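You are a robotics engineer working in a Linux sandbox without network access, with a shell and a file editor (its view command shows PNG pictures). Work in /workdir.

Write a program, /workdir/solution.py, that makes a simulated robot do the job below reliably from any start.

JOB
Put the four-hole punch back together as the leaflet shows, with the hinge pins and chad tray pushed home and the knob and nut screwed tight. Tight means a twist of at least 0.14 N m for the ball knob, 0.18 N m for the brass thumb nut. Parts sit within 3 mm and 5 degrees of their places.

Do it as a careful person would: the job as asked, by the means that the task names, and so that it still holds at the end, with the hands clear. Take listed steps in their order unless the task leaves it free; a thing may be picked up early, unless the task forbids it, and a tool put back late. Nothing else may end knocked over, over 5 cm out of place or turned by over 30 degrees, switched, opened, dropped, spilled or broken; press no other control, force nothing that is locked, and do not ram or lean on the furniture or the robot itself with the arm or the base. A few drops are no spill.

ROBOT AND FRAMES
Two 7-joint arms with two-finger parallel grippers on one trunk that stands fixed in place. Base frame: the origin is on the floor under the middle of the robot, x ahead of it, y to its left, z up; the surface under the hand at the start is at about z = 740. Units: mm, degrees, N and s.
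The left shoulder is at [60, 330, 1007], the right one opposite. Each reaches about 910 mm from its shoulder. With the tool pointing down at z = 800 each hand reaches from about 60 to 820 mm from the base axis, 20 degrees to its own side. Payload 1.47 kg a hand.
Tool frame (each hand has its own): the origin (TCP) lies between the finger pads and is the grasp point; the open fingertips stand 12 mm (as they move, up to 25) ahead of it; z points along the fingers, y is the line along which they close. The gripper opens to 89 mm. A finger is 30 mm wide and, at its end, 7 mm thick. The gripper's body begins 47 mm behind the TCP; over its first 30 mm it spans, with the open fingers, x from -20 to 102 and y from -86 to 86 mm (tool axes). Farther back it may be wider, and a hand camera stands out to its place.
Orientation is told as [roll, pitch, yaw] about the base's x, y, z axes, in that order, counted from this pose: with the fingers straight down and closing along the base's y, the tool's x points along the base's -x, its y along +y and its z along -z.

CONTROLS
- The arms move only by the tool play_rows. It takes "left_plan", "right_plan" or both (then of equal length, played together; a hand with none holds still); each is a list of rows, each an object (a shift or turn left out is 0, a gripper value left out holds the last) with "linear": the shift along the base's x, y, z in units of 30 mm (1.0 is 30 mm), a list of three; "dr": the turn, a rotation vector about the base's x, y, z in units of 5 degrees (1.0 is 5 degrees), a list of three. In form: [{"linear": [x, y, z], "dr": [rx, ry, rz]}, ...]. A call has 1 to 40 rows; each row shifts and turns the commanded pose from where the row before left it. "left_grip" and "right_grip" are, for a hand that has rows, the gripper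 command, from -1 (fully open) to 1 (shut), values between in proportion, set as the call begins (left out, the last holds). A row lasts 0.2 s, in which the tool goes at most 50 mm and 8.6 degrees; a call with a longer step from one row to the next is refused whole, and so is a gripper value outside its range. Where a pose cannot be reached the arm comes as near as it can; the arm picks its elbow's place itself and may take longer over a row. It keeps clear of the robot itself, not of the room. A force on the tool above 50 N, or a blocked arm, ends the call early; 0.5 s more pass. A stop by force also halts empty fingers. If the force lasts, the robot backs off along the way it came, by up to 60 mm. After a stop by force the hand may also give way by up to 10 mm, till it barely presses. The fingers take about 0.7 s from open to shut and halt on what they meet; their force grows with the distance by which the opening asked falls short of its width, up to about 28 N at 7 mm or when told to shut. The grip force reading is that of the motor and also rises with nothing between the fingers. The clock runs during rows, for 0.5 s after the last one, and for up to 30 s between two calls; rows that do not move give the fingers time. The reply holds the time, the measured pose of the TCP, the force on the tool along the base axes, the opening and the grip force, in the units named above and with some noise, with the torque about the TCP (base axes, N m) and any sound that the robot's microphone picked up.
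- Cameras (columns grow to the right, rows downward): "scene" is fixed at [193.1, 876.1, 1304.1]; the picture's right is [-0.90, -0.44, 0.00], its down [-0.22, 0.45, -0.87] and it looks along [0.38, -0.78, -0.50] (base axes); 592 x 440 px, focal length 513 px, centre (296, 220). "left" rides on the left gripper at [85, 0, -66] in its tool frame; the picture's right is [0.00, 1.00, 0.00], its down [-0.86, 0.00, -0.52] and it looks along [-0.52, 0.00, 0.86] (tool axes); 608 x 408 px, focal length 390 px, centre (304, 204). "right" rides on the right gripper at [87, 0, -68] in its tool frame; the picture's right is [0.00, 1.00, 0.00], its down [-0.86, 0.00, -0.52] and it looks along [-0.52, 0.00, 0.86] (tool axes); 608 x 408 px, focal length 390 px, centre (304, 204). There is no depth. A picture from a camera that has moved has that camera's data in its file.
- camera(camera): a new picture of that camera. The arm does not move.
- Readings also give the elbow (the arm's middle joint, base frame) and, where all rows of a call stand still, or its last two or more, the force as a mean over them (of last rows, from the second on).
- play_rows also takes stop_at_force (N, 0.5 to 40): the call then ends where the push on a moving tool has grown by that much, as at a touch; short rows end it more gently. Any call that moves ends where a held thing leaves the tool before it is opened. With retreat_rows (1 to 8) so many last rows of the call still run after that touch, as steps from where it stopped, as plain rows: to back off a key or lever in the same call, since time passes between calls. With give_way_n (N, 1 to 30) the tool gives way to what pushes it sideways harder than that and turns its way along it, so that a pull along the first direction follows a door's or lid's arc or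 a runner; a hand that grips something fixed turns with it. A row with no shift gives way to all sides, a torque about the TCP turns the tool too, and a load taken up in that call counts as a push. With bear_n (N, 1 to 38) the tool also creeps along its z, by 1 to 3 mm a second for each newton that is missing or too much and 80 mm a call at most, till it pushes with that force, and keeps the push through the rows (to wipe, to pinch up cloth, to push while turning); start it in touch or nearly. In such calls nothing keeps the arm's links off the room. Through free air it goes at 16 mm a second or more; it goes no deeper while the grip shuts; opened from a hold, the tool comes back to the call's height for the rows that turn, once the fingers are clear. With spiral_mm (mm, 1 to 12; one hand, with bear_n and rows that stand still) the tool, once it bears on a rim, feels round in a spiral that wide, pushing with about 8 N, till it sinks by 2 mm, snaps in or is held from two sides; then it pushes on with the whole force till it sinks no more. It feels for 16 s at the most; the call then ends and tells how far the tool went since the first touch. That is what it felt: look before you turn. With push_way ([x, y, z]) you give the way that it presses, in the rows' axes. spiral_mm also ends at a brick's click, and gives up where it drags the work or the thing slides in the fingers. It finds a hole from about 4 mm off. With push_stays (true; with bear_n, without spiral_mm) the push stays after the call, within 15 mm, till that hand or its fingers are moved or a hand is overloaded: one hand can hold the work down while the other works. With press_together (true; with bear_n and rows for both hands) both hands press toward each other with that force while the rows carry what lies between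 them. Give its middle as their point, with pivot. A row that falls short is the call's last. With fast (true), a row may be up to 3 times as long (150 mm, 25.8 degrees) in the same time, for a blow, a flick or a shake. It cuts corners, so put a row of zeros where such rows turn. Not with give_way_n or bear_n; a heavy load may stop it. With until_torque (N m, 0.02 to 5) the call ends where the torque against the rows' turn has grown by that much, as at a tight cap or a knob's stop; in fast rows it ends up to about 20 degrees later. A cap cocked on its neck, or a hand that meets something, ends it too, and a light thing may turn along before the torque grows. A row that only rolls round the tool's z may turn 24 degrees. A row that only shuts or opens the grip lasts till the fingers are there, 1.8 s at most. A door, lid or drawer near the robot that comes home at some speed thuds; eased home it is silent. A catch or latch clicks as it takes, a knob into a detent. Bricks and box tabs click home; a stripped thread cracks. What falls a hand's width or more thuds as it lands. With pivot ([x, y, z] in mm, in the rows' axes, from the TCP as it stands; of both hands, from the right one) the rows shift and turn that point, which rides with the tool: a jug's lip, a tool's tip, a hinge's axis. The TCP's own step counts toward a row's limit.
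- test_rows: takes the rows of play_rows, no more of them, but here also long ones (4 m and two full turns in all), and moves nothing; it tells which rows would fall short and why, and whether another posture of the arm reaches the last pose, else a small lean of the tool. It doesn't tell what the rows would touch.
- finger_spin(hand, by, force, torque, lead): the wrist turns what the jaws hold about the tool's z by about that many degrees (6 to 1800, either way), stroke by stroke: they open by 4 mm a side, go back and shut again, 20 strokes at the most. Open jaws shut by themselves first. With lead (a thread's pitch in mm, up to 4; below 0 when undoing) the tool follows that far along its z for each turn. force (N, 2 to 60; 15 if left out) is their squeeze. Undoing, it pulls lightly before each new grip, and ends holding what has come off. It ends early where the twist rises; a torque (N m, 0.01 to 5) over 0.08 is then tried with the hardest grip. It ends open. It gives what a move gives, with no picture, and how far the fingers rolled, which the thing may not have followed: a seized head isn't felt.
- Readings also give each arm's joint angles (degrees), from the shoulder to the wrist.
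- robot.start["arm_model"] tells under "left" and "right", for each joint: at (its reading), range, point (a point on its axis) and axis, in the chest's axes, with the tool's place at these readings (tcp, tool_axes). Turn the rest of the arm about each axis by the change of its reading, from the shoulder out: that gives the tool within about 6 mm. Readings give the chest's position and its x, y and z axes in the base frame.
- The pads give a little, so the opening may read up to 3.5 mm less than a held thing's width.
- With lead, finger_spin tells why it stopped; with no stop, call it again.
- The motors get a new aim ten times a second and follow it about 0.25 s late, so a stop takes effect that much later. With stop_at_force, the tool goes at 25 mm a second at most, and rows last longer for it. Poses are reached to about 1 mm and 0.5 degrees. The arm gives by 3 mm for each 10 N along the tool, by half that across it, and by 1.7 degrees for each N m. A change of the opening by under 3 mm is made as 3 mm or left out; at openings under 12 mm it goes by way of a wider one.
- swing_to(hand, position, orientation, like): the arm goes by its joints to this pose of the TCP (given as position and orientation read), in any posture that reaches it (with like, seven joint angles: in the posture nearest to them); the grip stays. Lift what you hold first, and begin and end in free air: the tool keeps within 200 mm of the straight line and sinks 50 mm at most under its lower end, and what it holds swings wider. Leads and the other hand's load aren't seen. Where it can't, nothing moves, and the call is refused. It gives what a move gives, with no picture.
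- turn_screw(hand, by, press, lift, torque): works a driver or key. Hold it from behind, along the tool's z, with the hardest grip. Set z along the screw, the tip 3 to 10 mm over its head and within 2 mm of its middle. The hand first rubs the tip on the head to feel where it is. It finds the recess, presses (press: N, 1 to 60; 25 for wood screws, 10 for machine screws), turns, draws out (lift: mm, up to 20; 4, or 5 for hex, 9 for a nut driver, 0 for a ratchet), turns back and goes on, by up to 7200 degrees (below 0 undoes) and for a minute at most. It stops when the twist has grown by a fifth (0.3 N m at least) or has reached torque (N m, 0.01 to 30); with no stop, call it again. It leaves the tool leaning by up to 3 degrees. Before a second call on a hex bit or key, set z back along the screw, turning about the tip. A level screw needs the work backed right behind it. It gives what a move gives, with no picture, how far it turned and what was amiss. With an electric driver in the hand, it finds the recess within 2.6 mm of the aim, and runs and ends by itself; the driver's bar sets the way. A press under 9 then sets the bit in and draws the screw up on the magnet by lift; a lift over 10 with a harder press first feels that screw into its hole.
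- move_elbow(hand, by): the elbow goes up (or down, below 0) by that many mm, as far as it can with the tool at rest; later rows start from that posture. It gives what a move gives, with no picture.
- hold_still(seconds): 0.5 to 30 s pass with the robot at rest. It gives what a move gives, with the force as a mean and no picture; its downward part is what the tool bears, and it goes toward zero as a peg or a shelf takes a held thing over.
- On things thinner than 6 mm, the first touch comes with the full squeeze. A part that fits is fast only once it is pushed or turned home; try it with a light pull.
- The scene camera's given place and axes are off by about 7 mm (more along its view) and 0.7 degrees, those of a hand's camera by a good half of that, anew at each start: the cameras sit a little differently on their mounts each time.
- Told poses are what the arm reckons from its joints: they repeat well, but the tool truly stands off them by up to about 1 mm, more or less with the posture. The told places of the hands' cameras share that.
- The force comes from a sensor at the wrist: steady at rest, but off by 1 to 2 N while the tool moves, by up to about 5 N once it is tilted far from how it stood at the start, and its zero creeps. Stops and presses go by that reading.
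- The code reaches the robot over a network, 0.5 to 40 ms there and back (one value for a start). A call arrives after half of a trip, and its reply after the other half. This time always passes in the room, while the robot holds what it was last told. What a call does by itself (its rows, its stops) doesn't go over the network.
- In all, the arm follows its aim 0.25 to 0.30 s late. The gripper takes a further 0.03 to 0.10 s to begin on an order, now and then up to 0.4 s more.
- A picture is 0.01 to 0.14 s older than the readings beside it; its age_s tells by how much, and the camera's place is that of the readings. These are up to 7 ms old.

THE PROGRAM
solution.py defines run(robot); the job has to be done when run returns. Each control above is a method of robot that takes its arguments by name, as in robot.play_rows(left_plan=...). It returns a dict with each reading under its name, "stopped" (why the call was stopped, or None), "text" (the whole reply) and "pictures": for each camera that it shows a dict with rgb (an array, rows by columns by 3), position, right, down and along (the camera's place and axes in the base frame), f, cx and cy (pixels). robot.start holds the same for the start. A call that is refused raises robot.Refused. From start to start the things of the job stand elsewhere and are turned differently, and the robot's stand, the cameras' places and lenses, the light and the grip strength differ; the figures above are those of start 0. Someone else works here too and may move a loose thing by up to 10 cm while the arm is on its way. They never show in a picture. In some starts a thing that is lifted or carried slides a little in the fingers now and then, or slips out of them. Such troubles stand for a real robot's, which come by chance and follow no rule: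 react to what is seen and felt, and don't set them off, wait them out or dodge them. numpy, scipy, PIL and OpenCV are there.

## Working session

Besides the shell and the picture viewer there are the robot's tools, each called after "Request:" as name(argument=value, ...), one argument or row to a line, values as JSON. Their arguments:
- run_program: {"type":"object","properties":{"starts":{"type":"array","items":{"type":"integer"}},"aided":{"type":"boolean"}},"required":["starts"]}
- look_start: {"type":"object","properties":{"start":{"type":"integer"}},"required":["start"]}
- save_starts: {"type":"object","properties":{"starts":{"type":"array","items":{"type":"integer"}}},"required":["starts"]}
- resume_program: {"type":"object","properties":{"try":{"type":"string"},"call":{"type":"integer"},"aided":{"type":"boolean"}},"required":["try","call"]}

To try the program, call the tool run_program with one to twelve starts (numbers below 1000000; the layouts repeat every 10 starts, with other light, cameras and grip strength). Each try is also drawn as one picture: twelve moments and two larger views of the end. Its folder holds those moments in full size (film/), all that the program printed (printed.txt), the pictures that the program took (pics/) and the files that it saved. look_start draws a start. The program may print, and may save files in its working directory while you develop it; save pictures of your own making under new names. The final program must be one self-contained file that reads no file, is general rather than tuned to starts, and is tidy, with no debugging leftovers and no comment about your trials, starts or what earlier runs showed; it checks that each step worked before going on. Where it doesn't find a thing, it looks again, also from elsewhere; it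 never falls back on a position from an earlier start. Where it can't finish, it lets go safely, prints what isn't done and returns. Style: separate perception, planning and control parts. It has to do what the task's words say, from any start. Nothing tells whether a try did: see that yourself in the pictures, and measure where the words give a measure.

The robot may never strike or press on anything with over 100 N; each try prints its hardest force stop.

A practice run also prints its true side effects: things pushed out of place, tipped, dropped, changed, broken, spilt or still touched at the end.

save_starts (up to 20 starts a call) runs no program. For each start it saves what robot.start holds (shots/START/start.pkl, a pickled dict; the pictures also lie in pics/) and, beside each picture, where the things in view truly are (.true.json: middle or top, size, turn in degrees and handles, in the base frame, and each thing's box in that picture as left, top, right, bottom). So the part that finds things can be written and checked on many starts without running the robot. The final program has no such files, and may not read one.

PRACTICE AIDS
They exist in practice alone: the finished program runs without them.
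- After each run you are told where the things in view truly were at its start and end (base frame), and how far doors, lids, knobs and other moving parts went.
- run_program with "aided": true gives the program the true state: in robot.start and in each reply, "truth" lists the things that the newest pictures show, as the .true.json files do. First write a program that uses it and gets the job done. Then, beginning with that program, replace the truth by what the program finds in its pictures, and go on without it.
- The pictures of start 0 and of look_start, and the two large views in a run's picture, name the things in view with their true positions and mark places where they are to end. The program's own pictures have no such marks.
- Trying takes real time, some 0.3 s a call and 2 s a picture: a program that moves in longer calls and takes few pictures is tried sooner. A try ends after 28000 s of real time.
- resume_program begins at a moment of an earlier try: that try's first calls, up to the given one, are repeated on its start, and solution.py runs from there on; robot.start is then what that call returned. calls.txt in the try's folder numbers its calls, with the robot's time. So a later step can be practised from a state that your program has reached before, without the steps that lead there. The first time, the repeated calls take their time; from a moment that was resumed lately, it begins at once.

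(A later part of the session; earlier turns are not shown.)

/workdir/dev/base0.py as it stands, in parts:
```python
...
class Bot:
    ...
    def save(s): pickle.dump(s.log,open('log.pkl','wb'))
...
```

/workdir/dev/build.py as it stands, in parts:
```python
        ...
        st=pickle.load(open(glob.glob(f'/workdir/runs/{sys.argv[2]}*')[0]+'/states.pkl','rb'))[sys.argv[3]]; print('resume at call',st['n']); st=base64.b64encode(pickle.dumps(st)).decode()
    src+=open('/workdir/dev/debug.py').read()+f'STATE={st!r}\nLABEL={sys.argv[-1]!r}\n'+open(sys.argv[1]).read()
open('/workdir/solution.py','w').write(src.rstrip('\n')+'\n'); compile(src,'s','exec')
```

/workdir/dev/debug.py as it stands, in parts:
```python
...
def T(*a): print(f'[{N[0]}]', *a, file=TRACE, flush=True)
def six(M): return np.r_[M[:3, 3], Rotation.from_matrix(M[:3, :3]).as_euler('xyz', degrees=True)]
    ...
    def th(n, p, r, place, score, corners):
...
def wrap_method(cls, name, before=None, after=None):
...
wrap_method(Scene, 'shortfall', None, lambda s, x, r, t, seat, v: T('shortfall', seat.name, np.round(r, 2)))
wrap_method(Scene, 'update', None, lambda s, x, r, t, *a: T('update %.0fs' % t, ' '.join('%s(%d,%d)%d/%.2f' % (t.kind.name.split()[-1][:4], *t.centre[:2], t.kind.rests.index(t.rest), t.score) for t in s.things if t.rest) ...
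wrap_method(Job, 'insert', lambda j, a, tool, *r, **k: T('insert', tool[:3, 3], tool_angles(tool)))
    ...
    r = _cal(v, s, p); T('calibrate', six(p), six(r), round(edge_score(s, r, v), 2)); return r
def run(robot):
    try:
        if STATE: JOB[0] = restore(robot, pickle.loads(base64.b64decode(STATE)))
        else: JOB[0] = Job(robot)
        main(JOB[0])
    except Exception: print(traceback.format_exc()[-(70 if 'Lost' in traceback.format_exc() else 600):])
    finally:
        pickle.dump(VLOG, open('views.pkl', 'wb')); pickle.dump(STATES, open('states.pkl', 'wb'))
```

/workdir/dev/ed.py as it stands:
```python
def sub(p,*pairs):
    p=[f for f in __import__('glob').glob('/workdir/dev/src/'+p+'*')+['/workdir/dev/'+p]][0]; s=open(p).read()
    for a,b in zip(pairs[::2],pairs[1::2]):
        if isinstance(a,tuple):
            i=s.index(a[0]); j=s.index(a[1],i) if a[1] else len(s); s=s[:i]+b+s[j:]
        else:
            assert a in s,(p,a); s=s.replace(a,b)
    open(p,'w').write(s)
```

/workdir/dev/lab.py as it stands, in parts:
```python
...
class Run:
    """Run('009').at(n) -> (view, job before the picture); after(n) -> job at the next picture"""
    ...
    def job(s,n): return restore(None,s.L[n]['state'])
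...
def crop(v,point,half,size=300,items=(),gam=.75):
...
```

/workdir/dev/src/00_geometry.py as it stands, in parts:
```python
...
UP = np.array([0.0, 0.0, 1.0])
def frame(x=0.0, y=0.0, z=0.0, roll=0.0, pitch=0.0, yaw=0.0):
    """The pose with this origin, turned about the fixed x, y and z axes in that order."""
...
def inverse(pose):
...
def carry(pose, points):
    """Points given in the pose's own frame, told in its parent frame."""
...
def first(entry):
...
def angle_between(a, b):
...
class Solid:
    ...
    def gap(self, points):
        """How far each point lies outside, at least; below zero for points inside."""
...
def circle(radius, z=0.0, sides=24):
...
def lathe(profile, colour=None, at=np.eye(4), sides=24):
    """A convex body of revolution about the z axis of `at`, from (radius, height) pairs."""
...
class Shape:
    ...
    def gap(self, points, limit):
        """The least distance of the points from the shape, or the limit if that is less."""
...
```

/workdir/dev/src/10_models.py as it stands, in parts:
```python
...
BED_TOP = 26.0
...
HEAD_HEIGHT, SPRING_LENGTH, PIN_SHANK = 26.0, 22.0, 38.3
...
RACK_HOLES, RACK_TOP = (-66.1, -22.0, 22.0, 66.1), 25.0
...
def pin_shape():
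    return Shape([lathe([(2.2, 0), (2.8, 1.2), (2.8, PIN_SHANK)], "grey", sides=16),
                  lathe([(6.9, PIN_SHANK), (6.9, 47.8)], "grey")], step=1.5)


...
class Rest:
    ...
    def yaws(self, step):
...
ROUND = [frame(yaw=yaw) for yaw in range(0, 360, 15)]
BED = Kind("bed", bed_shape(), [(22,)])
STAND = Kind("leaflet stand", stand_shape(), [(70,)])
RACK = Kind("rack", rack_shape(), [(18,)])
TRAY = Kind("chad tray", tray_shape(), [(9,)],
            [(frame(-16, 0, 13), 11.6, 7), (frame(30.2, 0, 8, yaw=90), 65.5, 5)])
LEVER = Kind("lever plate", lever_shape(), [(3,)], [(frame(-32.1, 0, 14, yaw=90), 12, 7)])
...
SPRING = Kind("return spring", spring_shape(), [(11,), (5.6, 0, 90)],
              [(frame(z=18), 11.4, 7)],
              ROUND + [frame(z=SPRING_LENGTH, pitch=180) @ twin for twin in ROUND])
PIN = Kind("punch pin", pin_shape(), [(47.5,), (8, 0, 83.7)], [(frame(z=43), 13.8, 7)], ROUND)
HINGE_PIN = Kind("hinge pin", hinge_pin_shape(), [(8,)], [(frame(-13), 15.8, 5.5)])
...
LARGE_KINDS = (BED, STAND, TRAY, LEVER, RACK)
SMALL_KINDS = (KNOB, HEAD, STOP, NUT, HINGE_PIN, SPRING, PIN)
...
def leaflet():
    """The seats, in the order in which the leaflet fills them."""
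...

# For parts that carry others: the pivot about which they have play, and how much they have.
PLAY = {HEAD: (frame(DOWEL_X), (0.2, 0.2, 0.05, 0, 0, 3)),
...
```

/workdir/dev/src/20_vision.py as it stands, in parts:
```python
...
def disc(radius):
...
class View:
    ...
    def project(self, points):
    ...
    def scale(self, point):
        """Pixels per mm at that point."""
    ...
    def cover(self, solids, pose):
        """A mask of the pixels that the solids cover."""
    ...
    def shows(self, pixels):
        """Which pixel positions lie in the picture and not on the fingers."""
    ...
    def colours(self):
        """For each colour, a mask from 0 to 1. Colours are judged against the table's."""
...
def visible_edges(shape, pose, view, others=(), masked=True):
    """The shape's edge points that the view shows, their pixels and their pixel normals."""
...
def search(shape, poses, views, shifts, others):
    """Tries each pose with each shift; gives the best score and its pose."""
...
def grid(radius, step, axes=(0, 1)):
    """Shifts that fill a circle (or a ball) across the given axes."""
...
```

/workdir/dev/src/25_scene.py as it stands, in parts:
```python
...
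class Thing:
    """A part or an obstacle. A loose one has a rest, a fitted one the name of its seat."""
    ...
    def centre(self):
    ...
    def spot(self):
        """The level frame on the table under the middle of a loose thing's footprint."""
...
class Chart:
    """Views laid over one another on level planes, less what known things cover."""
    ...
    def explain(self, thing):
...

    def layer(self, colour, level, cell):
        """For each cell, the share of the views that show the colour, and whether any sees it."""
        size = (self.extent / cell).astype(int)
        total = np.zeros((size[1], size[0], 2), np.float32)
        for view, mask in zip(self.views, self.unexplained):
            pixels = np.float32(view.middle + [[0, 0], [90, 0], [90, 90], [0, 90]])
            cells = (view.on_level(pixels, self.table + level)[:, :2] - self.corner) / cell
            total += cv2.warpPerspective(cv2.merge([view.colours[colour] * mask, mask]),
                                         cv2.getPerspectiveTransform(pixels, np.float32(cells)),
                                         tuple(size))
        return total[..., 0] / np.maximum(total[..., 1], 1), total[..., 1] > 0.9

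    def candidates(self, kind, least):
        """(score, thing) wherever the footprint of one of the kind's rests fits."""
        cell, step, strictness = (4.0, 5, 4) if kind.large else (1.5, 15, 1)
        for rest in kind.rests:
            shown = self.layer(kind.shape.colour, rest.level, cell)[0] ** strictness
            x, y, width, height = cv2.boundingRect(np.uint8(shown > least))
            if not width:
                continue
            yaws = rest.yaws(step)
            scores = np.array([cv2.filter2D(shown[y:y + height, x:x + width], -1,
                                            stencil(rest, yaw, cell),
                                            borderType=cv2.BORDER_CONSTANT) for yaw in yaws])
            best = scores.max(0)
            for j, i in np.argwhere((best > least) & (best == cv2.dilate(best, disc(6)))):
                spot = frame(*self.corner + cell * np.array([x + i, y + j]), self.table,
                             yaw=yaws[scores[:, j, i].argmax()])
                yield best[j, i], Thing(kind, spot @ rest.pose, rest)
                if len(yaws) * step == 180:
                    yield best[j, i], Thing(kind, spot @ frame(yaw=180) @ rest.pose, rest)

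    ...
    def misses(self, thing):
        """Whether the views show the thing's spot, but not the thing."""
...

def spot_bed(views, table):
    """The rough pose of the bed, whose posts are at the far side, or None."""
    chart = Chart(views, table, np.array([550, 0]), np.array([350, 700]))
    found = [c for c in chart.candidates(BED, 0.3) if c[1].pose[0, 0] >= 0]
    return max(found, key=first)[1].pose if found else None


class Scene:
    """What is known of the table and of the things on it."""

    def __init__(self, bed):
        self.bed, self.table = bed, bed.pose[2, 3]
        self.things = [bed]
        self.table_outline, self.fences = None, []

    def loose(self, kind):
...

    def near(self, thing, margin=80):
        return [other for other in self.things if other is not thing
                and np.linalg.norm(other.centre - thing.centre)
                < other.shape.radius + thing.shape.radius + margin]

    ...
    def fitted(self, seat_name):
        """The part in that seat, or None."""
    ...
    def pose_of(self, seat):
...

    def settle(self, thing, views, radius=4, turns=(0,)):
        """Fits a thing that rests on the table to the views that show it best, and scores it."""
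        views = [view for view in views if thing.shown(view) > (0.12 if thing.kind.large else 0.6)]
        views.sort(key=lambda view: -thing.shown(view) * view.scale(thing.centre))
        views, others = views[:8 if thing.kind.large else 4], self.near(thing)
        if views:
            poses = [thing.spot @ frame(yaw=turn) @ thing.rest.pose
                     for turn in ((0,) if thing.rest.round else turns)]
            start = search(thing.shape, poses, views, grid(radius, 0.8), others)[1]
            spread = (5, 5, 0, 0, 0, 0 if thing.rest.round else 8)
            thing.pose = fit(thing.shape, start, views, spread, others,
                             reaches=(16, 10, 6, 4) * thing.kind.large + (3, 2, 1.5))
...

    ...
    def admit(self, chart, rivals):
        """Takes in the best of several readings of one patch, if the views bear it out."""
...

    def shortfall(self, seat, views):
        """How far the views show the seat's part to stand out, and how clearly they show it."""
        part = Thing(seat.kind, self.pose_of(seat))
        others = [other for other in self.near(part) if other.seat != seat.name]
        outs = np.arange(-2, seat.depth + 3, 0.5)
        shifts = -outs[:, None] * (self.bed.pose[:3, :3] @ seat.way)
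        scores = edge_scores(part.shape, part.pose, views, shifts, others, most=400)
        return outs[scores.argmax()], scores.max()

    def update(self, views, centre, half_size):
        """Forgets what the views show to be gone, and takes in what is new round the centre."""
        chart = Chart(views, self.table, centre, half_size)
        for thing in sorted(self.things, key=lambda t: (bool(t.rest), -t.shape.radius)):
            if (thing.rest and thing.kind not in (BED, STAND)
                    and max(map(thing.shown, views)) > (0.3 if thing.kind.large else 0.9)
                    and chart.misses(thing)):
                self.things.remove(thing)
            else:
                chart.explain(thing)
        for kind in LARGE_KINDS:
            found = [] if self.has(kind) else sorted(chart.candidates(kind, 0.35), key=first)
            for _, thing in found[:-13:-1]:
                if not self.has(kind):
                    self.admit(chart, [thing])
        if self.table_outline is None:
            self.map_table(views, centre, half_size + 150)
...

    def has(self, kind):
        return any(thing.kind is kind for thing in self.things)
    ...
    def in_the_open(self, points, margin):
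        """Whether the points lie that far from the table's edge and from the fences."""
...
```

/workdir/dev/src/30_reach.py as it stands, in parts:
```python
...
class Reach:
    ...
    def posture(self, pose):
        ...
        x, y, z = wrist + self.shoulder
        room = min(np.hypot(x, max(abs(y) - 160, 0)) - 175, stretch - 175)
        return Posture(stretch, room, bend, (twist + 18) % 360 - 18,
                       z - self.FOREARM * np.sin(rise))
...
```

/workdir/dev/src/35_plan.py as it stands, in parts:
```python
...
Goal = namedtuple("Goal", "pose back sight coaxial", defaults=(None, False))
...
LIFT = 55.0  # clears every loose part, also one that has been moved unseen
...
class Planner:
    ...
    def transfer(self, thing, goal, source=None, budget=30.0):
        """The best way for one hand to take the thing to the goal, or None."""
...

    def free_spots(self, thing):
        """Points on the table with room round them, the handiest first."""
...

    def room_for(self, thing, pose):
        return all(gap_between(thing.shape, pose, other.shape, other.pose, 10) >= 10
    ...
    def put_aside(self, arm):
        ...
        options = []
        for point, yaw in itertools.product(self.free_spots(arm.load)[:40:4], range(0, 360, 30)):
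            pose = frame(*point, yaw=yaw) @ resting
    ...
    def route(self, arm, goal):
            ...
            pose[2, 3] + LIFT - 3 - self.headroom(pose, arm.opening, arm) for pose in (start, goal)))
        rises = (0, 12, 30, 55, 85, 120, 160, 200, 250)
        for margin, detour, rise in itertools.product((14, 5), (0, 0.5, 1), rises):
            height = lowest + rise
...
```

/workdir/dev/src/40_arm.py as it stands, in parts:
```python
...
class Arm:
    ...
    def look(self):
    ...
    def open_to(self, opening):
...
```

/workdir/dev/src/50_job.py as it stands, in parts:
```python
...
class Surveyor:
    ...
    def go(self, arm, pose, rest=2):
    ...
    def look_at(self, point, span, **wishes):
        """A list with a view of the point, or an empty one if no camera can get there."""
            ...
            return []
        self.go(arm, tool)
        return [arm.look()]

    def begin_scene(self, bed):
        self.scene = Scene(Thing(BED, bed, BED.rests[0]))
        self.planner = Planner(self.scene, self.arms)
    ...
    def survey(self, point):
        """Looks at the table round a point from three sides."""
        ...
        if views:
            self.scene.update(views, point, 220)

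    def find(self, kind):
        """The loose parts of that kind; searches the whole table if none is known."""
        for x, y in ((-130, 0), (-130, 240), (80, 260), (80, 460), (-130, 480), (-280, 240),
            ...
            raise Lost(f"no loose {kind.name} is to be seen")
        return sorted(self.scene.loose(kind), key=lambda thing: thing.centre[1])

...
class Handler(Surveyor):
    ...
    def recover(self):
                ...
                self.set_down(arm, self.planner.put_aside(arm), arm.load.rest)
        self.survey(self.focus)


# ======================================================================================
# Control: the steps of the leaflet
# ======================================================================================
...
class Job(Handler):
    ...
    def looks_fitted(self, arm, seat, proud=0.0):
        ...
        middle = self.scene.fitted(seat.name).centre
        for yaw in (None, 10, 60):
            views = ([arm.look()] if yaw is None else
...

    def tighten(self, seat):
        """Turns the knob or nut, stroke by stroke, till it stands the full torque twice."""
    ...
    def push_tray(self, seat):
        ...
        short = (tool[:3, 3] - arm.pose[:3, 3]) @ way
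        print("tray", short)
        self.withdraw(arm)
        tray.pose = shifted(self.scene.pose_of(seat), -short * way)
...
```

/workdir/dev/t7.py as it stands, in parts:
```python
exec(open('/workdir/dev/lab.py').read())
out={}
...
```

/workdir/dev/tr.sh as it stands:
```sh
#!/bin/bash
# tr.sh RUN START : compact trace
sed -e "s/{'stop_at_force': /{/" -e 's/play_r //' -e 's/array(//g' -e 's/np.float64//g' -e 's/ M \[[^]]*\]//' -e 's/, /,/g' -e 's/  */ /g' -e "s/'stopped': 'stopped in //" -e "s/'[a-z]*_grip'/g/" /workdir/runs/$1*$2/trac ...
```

View /workdir/pics/m.png

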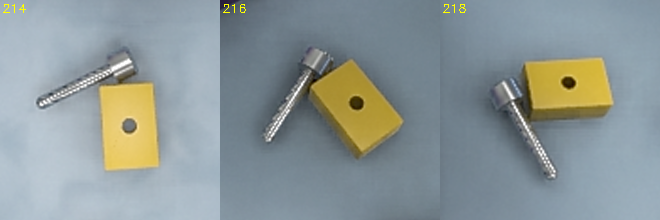

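```bash
cd /workdir/dev; python - <<'E'
from ed import sub
sub('10','lathe([(6.9, PIN_SHANK), (6.9, 47.8)], "grey")','lathe([(6.9, PIN_SHANK), (6.9, 47), (6, 47.9)], "grey")',
'''[(frame(z=43), 13.8, 7)], ROUND)''','''
           [(frame(z=43), 13.8, 7), (frame(z=22), 5.6, 3), (frame(z=24, roll=90), 47.9, 3)], ROUND)''',
'83.7)], \n','83.7)],\n')
sub('25',
'''                yield best[j, i], Thing(kind, spot @ rest.pose, rest)
                if len(yaws) * step == 180:
''','''                yield best[j, i], Thing(kind, spot @ rest.pose, rest)
                if len(yaws) * step == 180 and not facing:
''',
'''            yaws = rest.yaws(step)
''','''            yaws = np.arange(-90, 90, step) if facing else rest.yaws(step)
''',
'''        for rest in kind.rests:
            shown = self.layer''','''        facing = kind in (BED, STAND)  # their fronts are toward the robot
        for rest in kind.rests:
            shown = self.layer''',
('    """The rough pose of the bed, whose','class Scene'),'''    """The rough pose of the bed, or None."""
    found = list(Chart(views, table, np.array([550, 0]), np.array([350, 700])).candidates(BED, 0.3))
    return max(found, key=first)[1].pose if found else None


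''',
('        for thing in sorted(self.things, key=lambda t: (bool','        if self.table_outline is None'),
'''        doubted = [thing for thing in self.things if thing.rest and thing.kind not in (BED, STAND)
                   and chart.covers(thing)]
        self.things = [thing for thing in self.things if thing not in doubted]
        for thing in self.things:
            chart.explain(thing)
        for thing in sorted(doubted, key=lambda thing: -thing.shape.radius):
            self.settle(thing, views, 8, range(-15, 16, 5))
            if not chart.misses(thing):
                self.admit(chart, [thing])
        for kind in LARGE_KINDS:
            found = [] if self.has(kind) else sorted(chart.candidates(kind, 0.35), key=first)
            for rivals in (found[-4:], found[-12:-4]):
                if not self.has(kind):
                    self.admit(chart, [thing for _, thing in rivals])
''',
'''    def layer(self''','''    def covers(self, thing):
        """Whether the thing lies within the chart, and two views show it well."""
        inside = np.abs((thing.centre[:2] - self.corner) / self.extent - 0.5).max() < 0.42
        shares = [thing.shown(view) for view in self.views]
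        return inside and sum(share > (0.5 if thing.kind.large else 0.9) for share in shares) > 1

    def layer(self''',
('    def shortfall','    def update'),
'''    def shortfall(self, seat, views):
        """How far the views show the seat's part to stand out, and how clearly they show it."""
        part, way = self.fitted(seat.name), self.bed.pose[:3, :3] @ seat.way
        across = grid(1.2, 0.8, tuple(np.flatnonzero(seat.way == 0))) @ self.bed.pose[:3, :3].T
        shifts = np.vstack([across - out * way for out in np.arange(-1, seat.depth + 3, 0.5)])
        home = self.pose_of(seat)
        score, pose = search(part.shape, [home], views, shifts, self.near(part))
        return (home - pose)[:3, 3] @ way, score

    def shows_fitted(self, seat, view, proud):
        """Whether the view shows the part in its seat, standing out by about so much at most.

        A punch pin is grey on grey, so it is known by the top of its spring being hidden.
        """
        if seat.kind is not PIN:
            out, score = self.shortfall(seat, [view])
            return out < proud + 3.1 and score > 0.3
        spring = self.fitted(seat.name.replace(PIN.name, SPRING.name))
        coils = cv2.erode(view.cover(spring.shape.solids, spring.pose), disc(2)) & view.clear
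        cap = view.cover(PIN.shape.solids[1:], self.pose_of(seat))
        hidden, bare = (view.colours["yellow"][coils & part > 0] for part in (cap, 1 - cap))
        return min(hidden.size, bare.size) > 20 and bare.mean() - hidden.mean() > 0.4

''',
'''    def has(self, kind):''','''    def look_for(self, kind, views, centre, half_size):
        """Looks for a dropped part by its edges alone, on the table and on top of other things."""
        chart = Chart(views, self.table, centre, half_size)
        for thing in self.things:
            if thing.kind not in DECKS:
                chart.explain(thing)
        for view in views:
            view.colours["odd"] = odd_edges(view, self.things)
        found = []
        for point in self.odd_spots(chart):
            others = self.near(Thing(kind, frame(*point)), 30)
            for rest in kind.rests:
                poses = [frame(*point, yaw=yaw) @ rest.pose
                         for yaw in range(0, 1 if rest.round else 360, 12)]
                thing = Thing(kind, search(kind.shape, poses, views, grid(18, 1.1), others)[1], rest)
                self.settle(thing, views, 2, (-4, 0, 4))
                if all(other.shape.gap(carry(inverse(other.pose) @ thing.pose, kind.shape.points), 0)
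                       > -3 for other in others):
                    found.append((thing.score, thing))
        score, thing = max(found, key=first, default=(0, None))
        if score > 0.4:
            self.things.append(thing)
        return found

    def odd_spots(self, chart, cell=2.0):
        """Points on the table and on the decks where the views agree on unexplained edges."""
        spots = []
        for deck in [None] + [thing for thing in self.things if thing.kind in DECKS]:
            top = deck.pose[2, 3] + DECKS[deck.kind] if deck else self.table
            shown = chart.layer("odd", top - self.table + 8, cell)[0]
            density = cv2.GaussianBlur(shown ** 3, (0, 0), 8 / cell)
            peaks = (density > 0.12) & (density == cv2.dilate(density, disc(6)))
            for j, i in np.argwhere(peaks):
                point = np.array([[*chart.corner + cell * np.array([i, j]), top]])
                if (deck.shape.gap(carry(inverse(deck.pose), point), 6) < 6 if deck
                        else self.in_the_open(point, 6)):
                    spots.append((density[j, i], point[0]))
        return [point for _, point in sorted(spots, key=first)[-12:]]

    def has(self, kind):''',
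'''def spot_bed(''','''def odd_edges(view, things):
    """A mask of the pixels near edges that none of the things accounts for."""
    known = np.zeros_like(view.clear)
    for thing in things:
        width = int(2 + 2 * view.scale(thing.centre))
        for pixel in visible_edges(thing.shape, thing.pose, view)[1]:
            cv2.circle(known, pixel.round().astype(int), width, 1, -1)
    edges = np.uint8(np.linalg.norm(view.directions, axis=2) > 0.6) & (1 - known) & view.clear
    return np.float32(cv2.dilate(edges, disc(3)))


def spot_bed(''')
sub('10','''# For parts that carry others''','''# The things on which a dropped part may come to lie, and how high.
DECKS = {BED: BED_TOP, LEVER: 4.4, TRAY: 2.0, RACK: RACK_TOP}

# For parts that carry others''')
sub('30','''        room = min(np.hypot(x, max(abs(y) - 160, 0)) - 175, stretch - 175)
''','''        to_other_shoulder = np.linalg.norm(hub + self.shoulder * [0, 2, 0])
        room = min(np.hypot(x, max(abs(y) - 160, 0)), stretch, to_other_shoulder - 80) - 175
''')
sub('35','itertools.product((14, 5), (0, 0.5, 1), rises):','''itertools.chain(*(
                [(margin, *way) for way in ways] for margin in (14, 5, 1))):''',
'''        rises = (0, 12, 30, 55, 85, 120, 160, 200, 250)
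''','''        ways = sorted(itertools.product((0, 0.5, 1), (0, 12, 30, 55, 85, 120, 160, 200, 250)),
                      key=lambda way: 80 * way[0] + way[1])
''')
E
cat > t13.py <<'E'
exec(open('/workdir/dev/lab.py').read())
def show(sc): print(' '.join('%s(%d,%d)%d/%.2f' % (t.kind.name.split()[-1][:4], *t.centre[:2], t.kind.rests.index(t.rest), t.score) for t in sc.things if t.rest))
r,ns,K=sys.argv[1],eval(sys.argv[2]),eval(sys.argv[3])
R=Run(r); j=R.job(ns[-1]); V=[R.view(n,j) for n in ns]; sc=j.scene; c=np.array([*j.focus[:2],sc.table]); old=list(sc.things)
t=time.time(); sc.update(V,c,220); print('%.1fs'%(time.time()-t),end=' '); show(sc)
sc.things=[x for x in sc.things if x in old or x.kind is not K]
for k in [K]+[eval(a) for a in sys.argv[4:]]:
    t=time.time(); f=sc.look_for(k,V,c,220); print(k.name,'%.1fs'%(time.time()-t),len(f),[(round(s,2),th.centre.round().tolist(),k.rests.index(th.rest)) for s,th in sorted(f,key=first)[:-4:-1]])
E
python t13.py 025_start67 214,216,218 PIN PIN SPRING HEAD;  python t13.py 025_start60 146,148,150 SPRING PIN SPRING; cat t7.py
```

```text
1.0s bed(550,-154)0/0.69 stan(728,-170)0/0.70 tray(331,-430)0/0.62 plat(349,102)0/0.73 rack(588,152)0/0.81 pin(276,-144)0/0.56 nut(481,-399)0/0.78 pin(520,202)0/0.48 pin(537,342)0/0.58 knob(366,-90)0/0.77 pin(463,-47)0/0.49 pin(355,-195)0/0.55 stop(418,-203)0/0.74 pin(439,-182)1/0.26 pin(620,-344)0/0.17
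punch pin 3.6s 11 [(0.41, [308.0, -383.0, 752.0], 1), (0.3, [419.0, 11.0, 771.0], 0), (0.28, [441.0, -182.0, 752.0], 1)]
punch pin 4.2s 13 [(0.3, [419.0, 11.0, 771.0], 0), (0.28, [441.0, -182.0, 752.0], 1), (0.21, [629.0, -263.0, 752.0], 1)]
return spring 3.3s 15 [(0.28, [300.0, -414.0, 758.0], 0), (0.24, [626.0, -18.0, 753.0], 1), (0.22, [436.0, -171.0, 753.0], 1)]
punch head 25.6s 55 [(0.52, [408.0, 2.0, 772.0], 4), (0.5, [408.0, -6.0, 772.0], 4), (0.49, [409.0, -11.0, 777.0], 4)]
3.1s bed(618,12)0/0.67 stan(797,12)0/0.59 tray(394,-237)0/0.62 plat(455,291)0/0.70 rack(666,337)0/0.78 pin(358,-25)0/0.53 pin(610,326)0/0.35 nut(311,-258)0/0.77 pin(852,253)0/0.25 pin(704,483)0/0.52 pin(760,409)0/0.44 spri(655,513)0/0.64 spri(611,382)0/0.58 pin(419,50)0/0.47 knob(490,-32)0/0.72 stop(524,99)0/0.72 spri(471,125)1/0.47
return spring 3.6s 20 [(0.47, [472.0, 125.0, 735.0], 1), (0.28, [467.0, 123.0, 740.0], 0), (0.21, [697.0, 105.0, 735.0], 1)]
punch pin 4.0s 20 [(0.18, [703.0, 62.0, 734.0], 1), (0.18, [555.0, 124.0, 761.0], 1), (0.18, [561.0, 92.0, 761.0], 1)]
return spring 3.4s 20 [(0.21, [697.0, 105.0, 735.0], 1), (0.18, [566.0, 24.0, 761.0], 1), (0.17, [563.0, -99.0, 761.0], 1)]
exec(open('/workdir/dev/lab.py').read())
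out={}
for s in map(int,sys.argv[1:]):
    C,V,S,bed=loadcal(s); V=[V[i] for i in(0,5,6,7,8,9,10,15,16,17,18,19)]
    t=time.time(); sc=Scene(Thing(BED,bed,BED.rests[0])); sc.update(V,bed[:3,3]+[0,40,0],np.array([380,640]))
    miss=[(u['name'],u['centre'],min([round(np.linalg.norm(u['centre']-th.centre),1) for th in sc.things])) for u in S['truth'] if u['name']!='punch bed' and not any(u['name'].endswith(th.kind.name) and np.linalg.norm(u['centre']-th.centre)<4 for th in sc.things)]
    print(s,round(time.time()-t),' '.join(k.name.split()[-1]+':'+','.join('%d'%(th.score*100)+('/%d'%k.rests.index(th.rest) if k.rests.index(th.rest) else '') for th in sc.loose(k)) for k in LARGE_KINDS[1:]+SMALL_KINDS),[carry(inverse(bed),th.centre)[:2].round() for th in sc.things if not th.rest or th.kind is STAND],miss)
    pickle.dump(([(th.kind.name,th.pose,th.kind.rests.index(th.rest) if th.rest else th.shape.corners) for th in sc.things],sc.table_outline),open(f'scene{s}.pkl','wb'))
```

```bash
cd /workdir/dev; python - <<'E'
exec(open('/workdir/dev/lab.py').read())
R=Run('025_start67'); ns=(214,216,218); j=R.job(218); V=[R.view(n,j) for n in ns]; sc=j.scene; c=np.array([*j.focus[:2],sc.table]); sc.update(V,c,220)
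th=[t for t in sc.loose(PIN) if t.rest is PIN.rests[1]][0]; print([t for t in V[0].truth if 'punch pin' in t['name'] and t['tilt']>5],sc.table)
ims=[crop(v,th.centre,32,240,[(th.shape,th.pose)]) for v in V[:2]]
v=V[0]; o=odd_edges(v,sc.things); im=v.rgb.copy(); im[o>0,0]=255; ims.append(cv2.resize(im[::-1,::-1],(358,240),interpolation=cv2.INTER_AREA))
Image.fromarray(np.hstack(ims)).save('/workdir/pics/m.png')
E
```

```text
[{'name': 'punch pin', 'centre': [438.0, -184.0, 753.0], 'size': [14.0, 14.0, 48.0], 'yaw': 28.0, 'tilt': 84, 'foot_top_z': [741.0, 765.0]}] 747.1996686355387
```

View /workdir/pics/m.png

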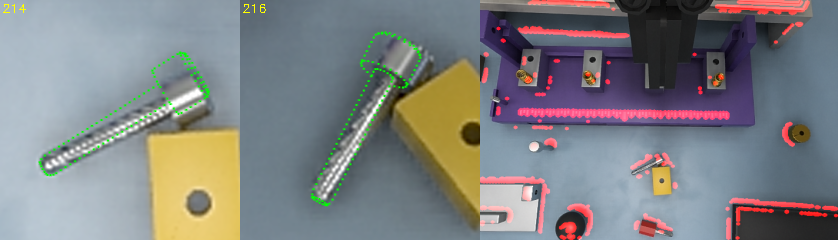

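```bash
cd /workdir/dev; python - <<'E'
exec(open('/workdir/dev/lab.py').read())
R=Run('025_start67'); j=R.job(218); sc=j.scene
for n in (214,216):
  v=R.view(n,j)
  for th in sc.things:
    if th.rest and th.shown(v)>.25:
        s,p=search(th.shape,[th.pose],[v],grid(8,.5),sc.near(th)); print(th.kind.name[:8],v.project(th.centre).round(),round(s,2),(p-th.pose)[:2,3],end='; ')
  print()
print([six(a.camera.correction) for a in j.arms],R.L[214]['pic'].keys())
E
./tr.sh 025 67 | grep "calib\|confirms" | cut -c1-100 | head -9
```

```text
bed [365. 277.] 0.69 [0.5 0. ]; hinge pi [307.  16.] 0.56 [0.  0.5]; thumb nu [ 67. 180.] 0.71 [0. 0.]; ball kno [449.  24.] 0.67 [-1.  1.]; punch pi [499. 156.] 0.52 [0.  0.5]; paper st [300. 113.] 0.42 [-8.  0.]; 
bed [383. 258.] 0.73 [1. 0.]; chad tra [-56. 180.] 0.69 [0. 0.]; hinge pi [192.  46.] 0.52 [0.5 0.5]; thumb nu [111. 283.] 0.66 [0. 0.]; punch pi [466.  75.] 0.46 [0. 0.]; paper st [247. 137.] 0.4 [-8.  0.]; 
[array([ 3.61,  0.11,  3.01,  0.36, -0.67,  0.5 ]), array([-1.72, -0.17,  2.18,  0.42, -0.03, -0.4 ])] dict_keys(['position', 'right', 'down', 'along', 'f', 'cx', 'cy', 'age_s'])
[40] calibrate [ 550.5 -156. 736.3 0. 0. 0. ] [ 545.23 -154.05 747.2 0. 0. -1.29] 0.68
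[44] confirms punch head [ 0.89 -0.03 0. 0. 0. -0.2 ] 0.78 True
[58] confirms punch head [-0.49 0.07 0. 0. 0. -0.04] 0.79 True
[76] confirms punch head [-0.16 0.02 0. 0. 0. -0.42] 0.71 True
[92] confirms punch head [ 0.5 0.77 0. 0. 0. -0.1 ] 0.75 True
[109] confirms punch head [-0.55 0.17 0. 0. 0. 0.12] 0.75 True
[122] confirms punch head [1.05 0.81 0. 0. 0. 0.07] 0.72 True
[139] confirms return spring [ 0.32 -0.07 0. 0. 0. 0. ] 0.67 True
[157] confirms return spring [-0.03 0.55 0. 0. 0. 0. ] 0.65 True
```

```bash
cd /workdir/dev; python - <<'E'
from ed import sub
sub('25',
'''views, radius=4, turns=(0,)):''','''views, radius=4):''',
'''            poses = [thing.spot @ frame(yaw=turn) @ thing.rest.pose
                     for turn in ((0,) if thing.rest.round else turns)]
''','''            turns = (0,) if thing.rest.round or thing.kind.large else range(-12, 13, 4)
            poses = [thing.spot @ frame(yaw=turn) @ thing.rest.pose for turn in turns]
''',
', 8, range(-15, 16, 5))',', radius=8)',
'self.settle(thing, views, 2, (-4, 0, 4))','self.settle(thing, views)',
('def odd_edges','def spot_bed'),
'''def keep_odd_edges(view, things):
    """Wipes the things' edges from the view, and marks those that are left as a colour."""
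    known = np.zeros_like(view.clear)
    for thing in things:
        _, pixels, normals = visible_edges(thing.shape, thing.pose, view)
        along = normals[:, ::-1] * [1, -1] * 2 * view.scale(thing.centre)
        strokes = np.stack([pixels - along, pixels + along], 1).round().astype(np.int32)
        cv2.polylines(known, list(strokes), False, 1, 3)
    view.directions = view.directions * (1 - known[..., None])
    edges = np.uint8(np.linalg.norm(view.directions, axis=2) > 0.7) & view.clear
    view.colours["odd"] = np.float32(cv2.dilate(edges & (1 - cv2.dilate(known, disc(3))), disc(3)))


''','''            view.colours["odd"] = odd_edges(view, self.things)
''','''            keep_odd_edges(view, self.things)
''','''        if score > 0.4:''','''        if score > 0.33:''',
'''    def near(self''','''    def missing(self):
        """The kinds of small parts of which fewer are known than the leaflet shows."""
        return [kind for kind in SMALL_KINDS
                if sum(thing.kind is kind and (thing.score > 0.2 or not thing.rest)
                       for thing in self.things) < sum(seat.kind is kind for seat in leaflet())]

    def near(self''')
sub('35',('    def free_spots','    def room_for'),
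'''    def free_spots(self, thing, count=6):
        """Points on the table with room round them, well apart; those for both hands first."""
        others = [other for other in self.scene.things if other is not thing]
        spots, chosen = [], []
        for point in grid(330, 20) + [400, 0, self.scene.table]:
            if self.scene.in_the_open(point[None], 70):
                column = [point + 8 * UP, point + 70 * UP]
                room = min(other.shape.gap(carry(inverse(other.pose), column), thing.shape.radius + 35)
                           for other in others)
                spots.append((np.hypot(point[0] - 420, point[1]) / 5 - room, point))
        for _, point in sorted(spots, key=first):
            if all(np.linalg.norm(point - other) > 70 for other in chosen):
                chosen.append(point)
        return chosen[:count]

    def stopover(self, thing, goal, budget):
        """The transfer to a rest on the table from which the goal is easier, and that rest."""
        def tilt(pose):
            return min(angle_between((pose @ twin)[:3, 2], UP) for twin in thing.kind.twins)

        best = None, None
        steady = thing.kind.rests[thing.kind is PIN:]
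        rests = [rest for rest in steady if tilt(rest.pose) < tilt(thing.pose) + 30] or steady
        for point in self.free_spots(thing):
            for rest in rests:
                for yaw in range(0, 1 if rest.round else 360, 45):
                    halt = Goal(frame(*point, yaw=yaw) @ rest.pose, LIFT * UP)
                    there = (self.room_for(thing, halt.pose)
                             and self.transfer(thing, halt, budget=min(budget, 30)))
                    if there:
                        onward = self.transfer(thing, goal, halt.pose, min(budget - there.cost, 30))
                        righted = tilt(rest.pose) < tilt(thing.pose) - 45
                        cost = there.cost + (onward.cost if onward else 40 if righted else np.inf)
                        if cost < budget:
                            budget, best = cost, (there, rest)
            if budget < 20 and best[0]:
                break
        return best

''','self.free_spots(arm.load)[:40:4]','self.free_spots(arm.load)')
sub('50',('''        for yaw in (None, 10, 60):''','    def tighten'),
'''        if self.scene.shows_fitted(seat, arm.look(), proud):
            return True
        return any(self.scene.shows_fitted(seat, view, proud) for yaw in (10, 60) for view in
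                   self.look_at(middle, 220, pitch=0, yaw=arm.reach.side * yaw, arms=[arm]))

''','''        self.go(arm, tool)
        return [arm.look()]
''','''        self.go(arm, tool)
        if arm.opening < 80:
            arm.open_to(89)
        return [arm.look()]
''','''            self.scene.update(views, point, 220)
''','''            self.scene.update(views, point, 220)
            for kind in self.scene.missing():
                self.scene.look_for(kind, views, point, 220)
''','''        self.survey(self.focus)
''','''        self.survey(self.focus)
        for y in (-80, 80):
            if self.scene.missing():
                self.survey(carry(self.scene.bed.pose, (-20, y, 0)))
''','''key=lambda thing: thing.centre[1])''','''key=lambda thing: (
            thing.score < 0.2, thing.spot[2, 3] < self.scene.table + 1, thing.centre[1]))''',
'''        print("tray", short)
''','')
sub('debug.py',"def run(robot)","""wrap_method(Scene, 'look_for', None, lambda s, x, r, t, k, *a: T('look_for', k.name, '%.0fs' % t, [(round(c, 2), th.centre.round().tolist(), k.rests.index(th.rest)) for c, th in sorted(r, key=first)[:-4:-1]]))
wrap_method(Scene, 'shows_fitted', None, lambda s, x, r, t, seat, *a: r or T('NOT FITTED', seat.name))
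wrap_method(Planner, 'stopover', None, lambda s, x, r, t, *a: T('stopover %.0fs' % t, r[0] and round(r[0].cost, 1)))
def run(robot)""")
E
python t13.py 025_start67 214,216,218 PIN SPRING HEAD | cut -c1-400;  python t13.py 025_start60 146,148,150 SPRING HEAD | tail -2; (python t7.py 60 61 62 63 64 > /tmp/a & python t7.py 65 66 67 68 69 > /tmp/b; wait; cat /tmp/a /tmp/b | sed -e 's/array//g' -e 's/  */ /g'| cut -c1-250)
```

```text
1.3s bed(550,-154)0/0.69 stan(728,-170)0/0.70 tray(331,-430)0/0.62 plat(349,102)0/0.73 rack(588,152)0/0.81 pin(276,-144)0/0.56 nut(481,-399)0/0.78 pin(520,202)0/0.48 pin(537,342)0/0.58 knob(366,-90)0/0.77 pin(463,-47)0/0.49 pin(355,-195)0/0.55 stop(418,-203)0/0.74 pin(620,-344)0/0.17
punch pin 4.3s 18 [(0.28, [441.0, -182.0, 752.0], 1), (0.2, [416.0, -37.0, 771.0], 0), (0.2, [647.0, -16.0, 752.0], 1)]
return spring 3.4s 19 [(0.25, [415.0, -3.0, 758.0], 0), (0.21, [628.0, -234.0, 753.0], 1), (0.21, [415.0, -5.0, 753.0], 1)]
punch head 31.6s 50 [(0.46, [408.0, -4.0, 759.0], 3), (0.42, [410.0, -7.0, 772.0], 5), (0.4, [409.0, -7.0, 759.0], 2)]
return spring 2.8s 22 [(0.47, [472.0, 125.0, 735.0], 1), (0.28, [467.0, 123.0, 740.0], 0), (0.19, [705.0, 106.0, 735.0], 1)]
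punch head 23.6s 65 [(0.13, [296.0, 47.0, 741.0], 2), (0.13, [315.0, 298.0, 741.0], 2), (0.13, [316.0, 301.0, 741.0], 3)]
60 16 stand:68 tray:61 plate:69 rack:77 knob:74 head:54,55,60,57 stop:71 nut:72 pin:52,44 spring:60,63,61,58 pin:41,39,51,29 [([185., 4.]), ([ 77., 741.]), ([ 95., 640.])] []
61 15 stand:50 tray:68 plate:70 rack:75 knob:77 head:58,60,57,58,30/2 stop:70 nut:75 pin:52,50 spring:66,61,63,63 pin:48,60,50,48 [([192., 2.]), ([ 98., 684.])] []
62 12 stand:59 tray:63 plate:72 rack:79 knob:76 head:61,59,60,62 stop:73 nut:74 pin:51,46 spring:64,63,62,63 pin:56,59,58,33 [([185., 6.]), ([ 43., 668.])] []
63 12 stand:58 tray:60 plate:72 rack:78 knob:77 head:59,53,61,62 stop:69 nut:79 pin:46,47 spring:67,64,65,67 pin:53,59,54,50 [([195., 9.]), ([ 67., 697.])] []
64 11 stand:34 tray:64 plate:68 rack:78 knob:75 head:62,55,62 stop:78 nut:77 pin:52,45 spring:62,63,66,58 pin:42,48,46 [([184., -81.]), ([ 43., 677.]), ([200., 173.])] [('punch head', [738.0, -260.0, 757.0], np.float64(96.2)), ('punch pin', [818.0, 2
65 14 stand:68 tray:63 plate:69 rack:79 knob:76 head:54,51,51,56 stop:73 nut:76 pin:45,51 spring:70,65,64,65 pin:41,54,55,52 [([188., 8.]), ([ 0., 686.])] []
66 14 stand:74 tray:62 plate:68 rack:77 knob:75 head:58,60,59,55 stop:73 nut:79 pin:48,48 spring:66,61,67,66 pin:42,53,55,53 [([197., -18.]), ([ 28., 728.]), ([ 87., 635.])] []
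67 13 stand:71 tray:66 plate:72 rack:78 knob:76 head:58,59,53,59 stop:78 nut:81 pin:46,54 spring:62,62,64,66 pin:59,53,42,55 [([183., -12.]), ([ 74., 664.])] []
68 11 stand:72 tray:67 plate:70 rack:78 knob:79 head:60,59,61,57 stop:73 nut:79 pin:48,50 spring:66,62,67,67 pin:58,53,49 [([190., -22.]), ([ 64., 664.])] [('punch pin', [685.0, 272.0, 753.0], np.float64(87.0))]
69 12 stand:70 tray:60 plate:70 rack:82 knob:76 head:58,51,59,59,32/3 stop:70 nut:77 pin:49,51 spring:63,65,64,63 pin:43,54,57,51 [([193., 10.]), ([ 72., 685.])] []
```

```bash
cd /workdir/dev; ls; wc -l src/*
```

```text
base0.py
build.py
cal0.pkl
cal0.py
cal1.pkl
collect.py
debug.py
dims.py
dims1.py
ed.py
h.py
lab.py
m1.py
m2.py
m3.py
m4.py
mont.py
rect.py
scene60.pkl
scene61.pkl
scene62.pkl
scene63.pkl
scene64.pkl
scene65.pkl
scene66.pkl
scene67.pkl
scene68.pkl
scene69.pkl
src
sw.py
t1.py
t10.py
t11.py
t12.py
t13.py
t2.py
t3.py
t4.py
t5.py
t6.py
t7.py
t8.py
t9.py
tr.sh
  189 src/00_geometry.py
  253 src/10_models.py
  310 src/20_vision.py
  373 src/25_scene.py
   81 src/30_reach.py
  259 src/35_plan.py
  168 src/40_arm.py
  397 src/50_job.py
 2030 total
```

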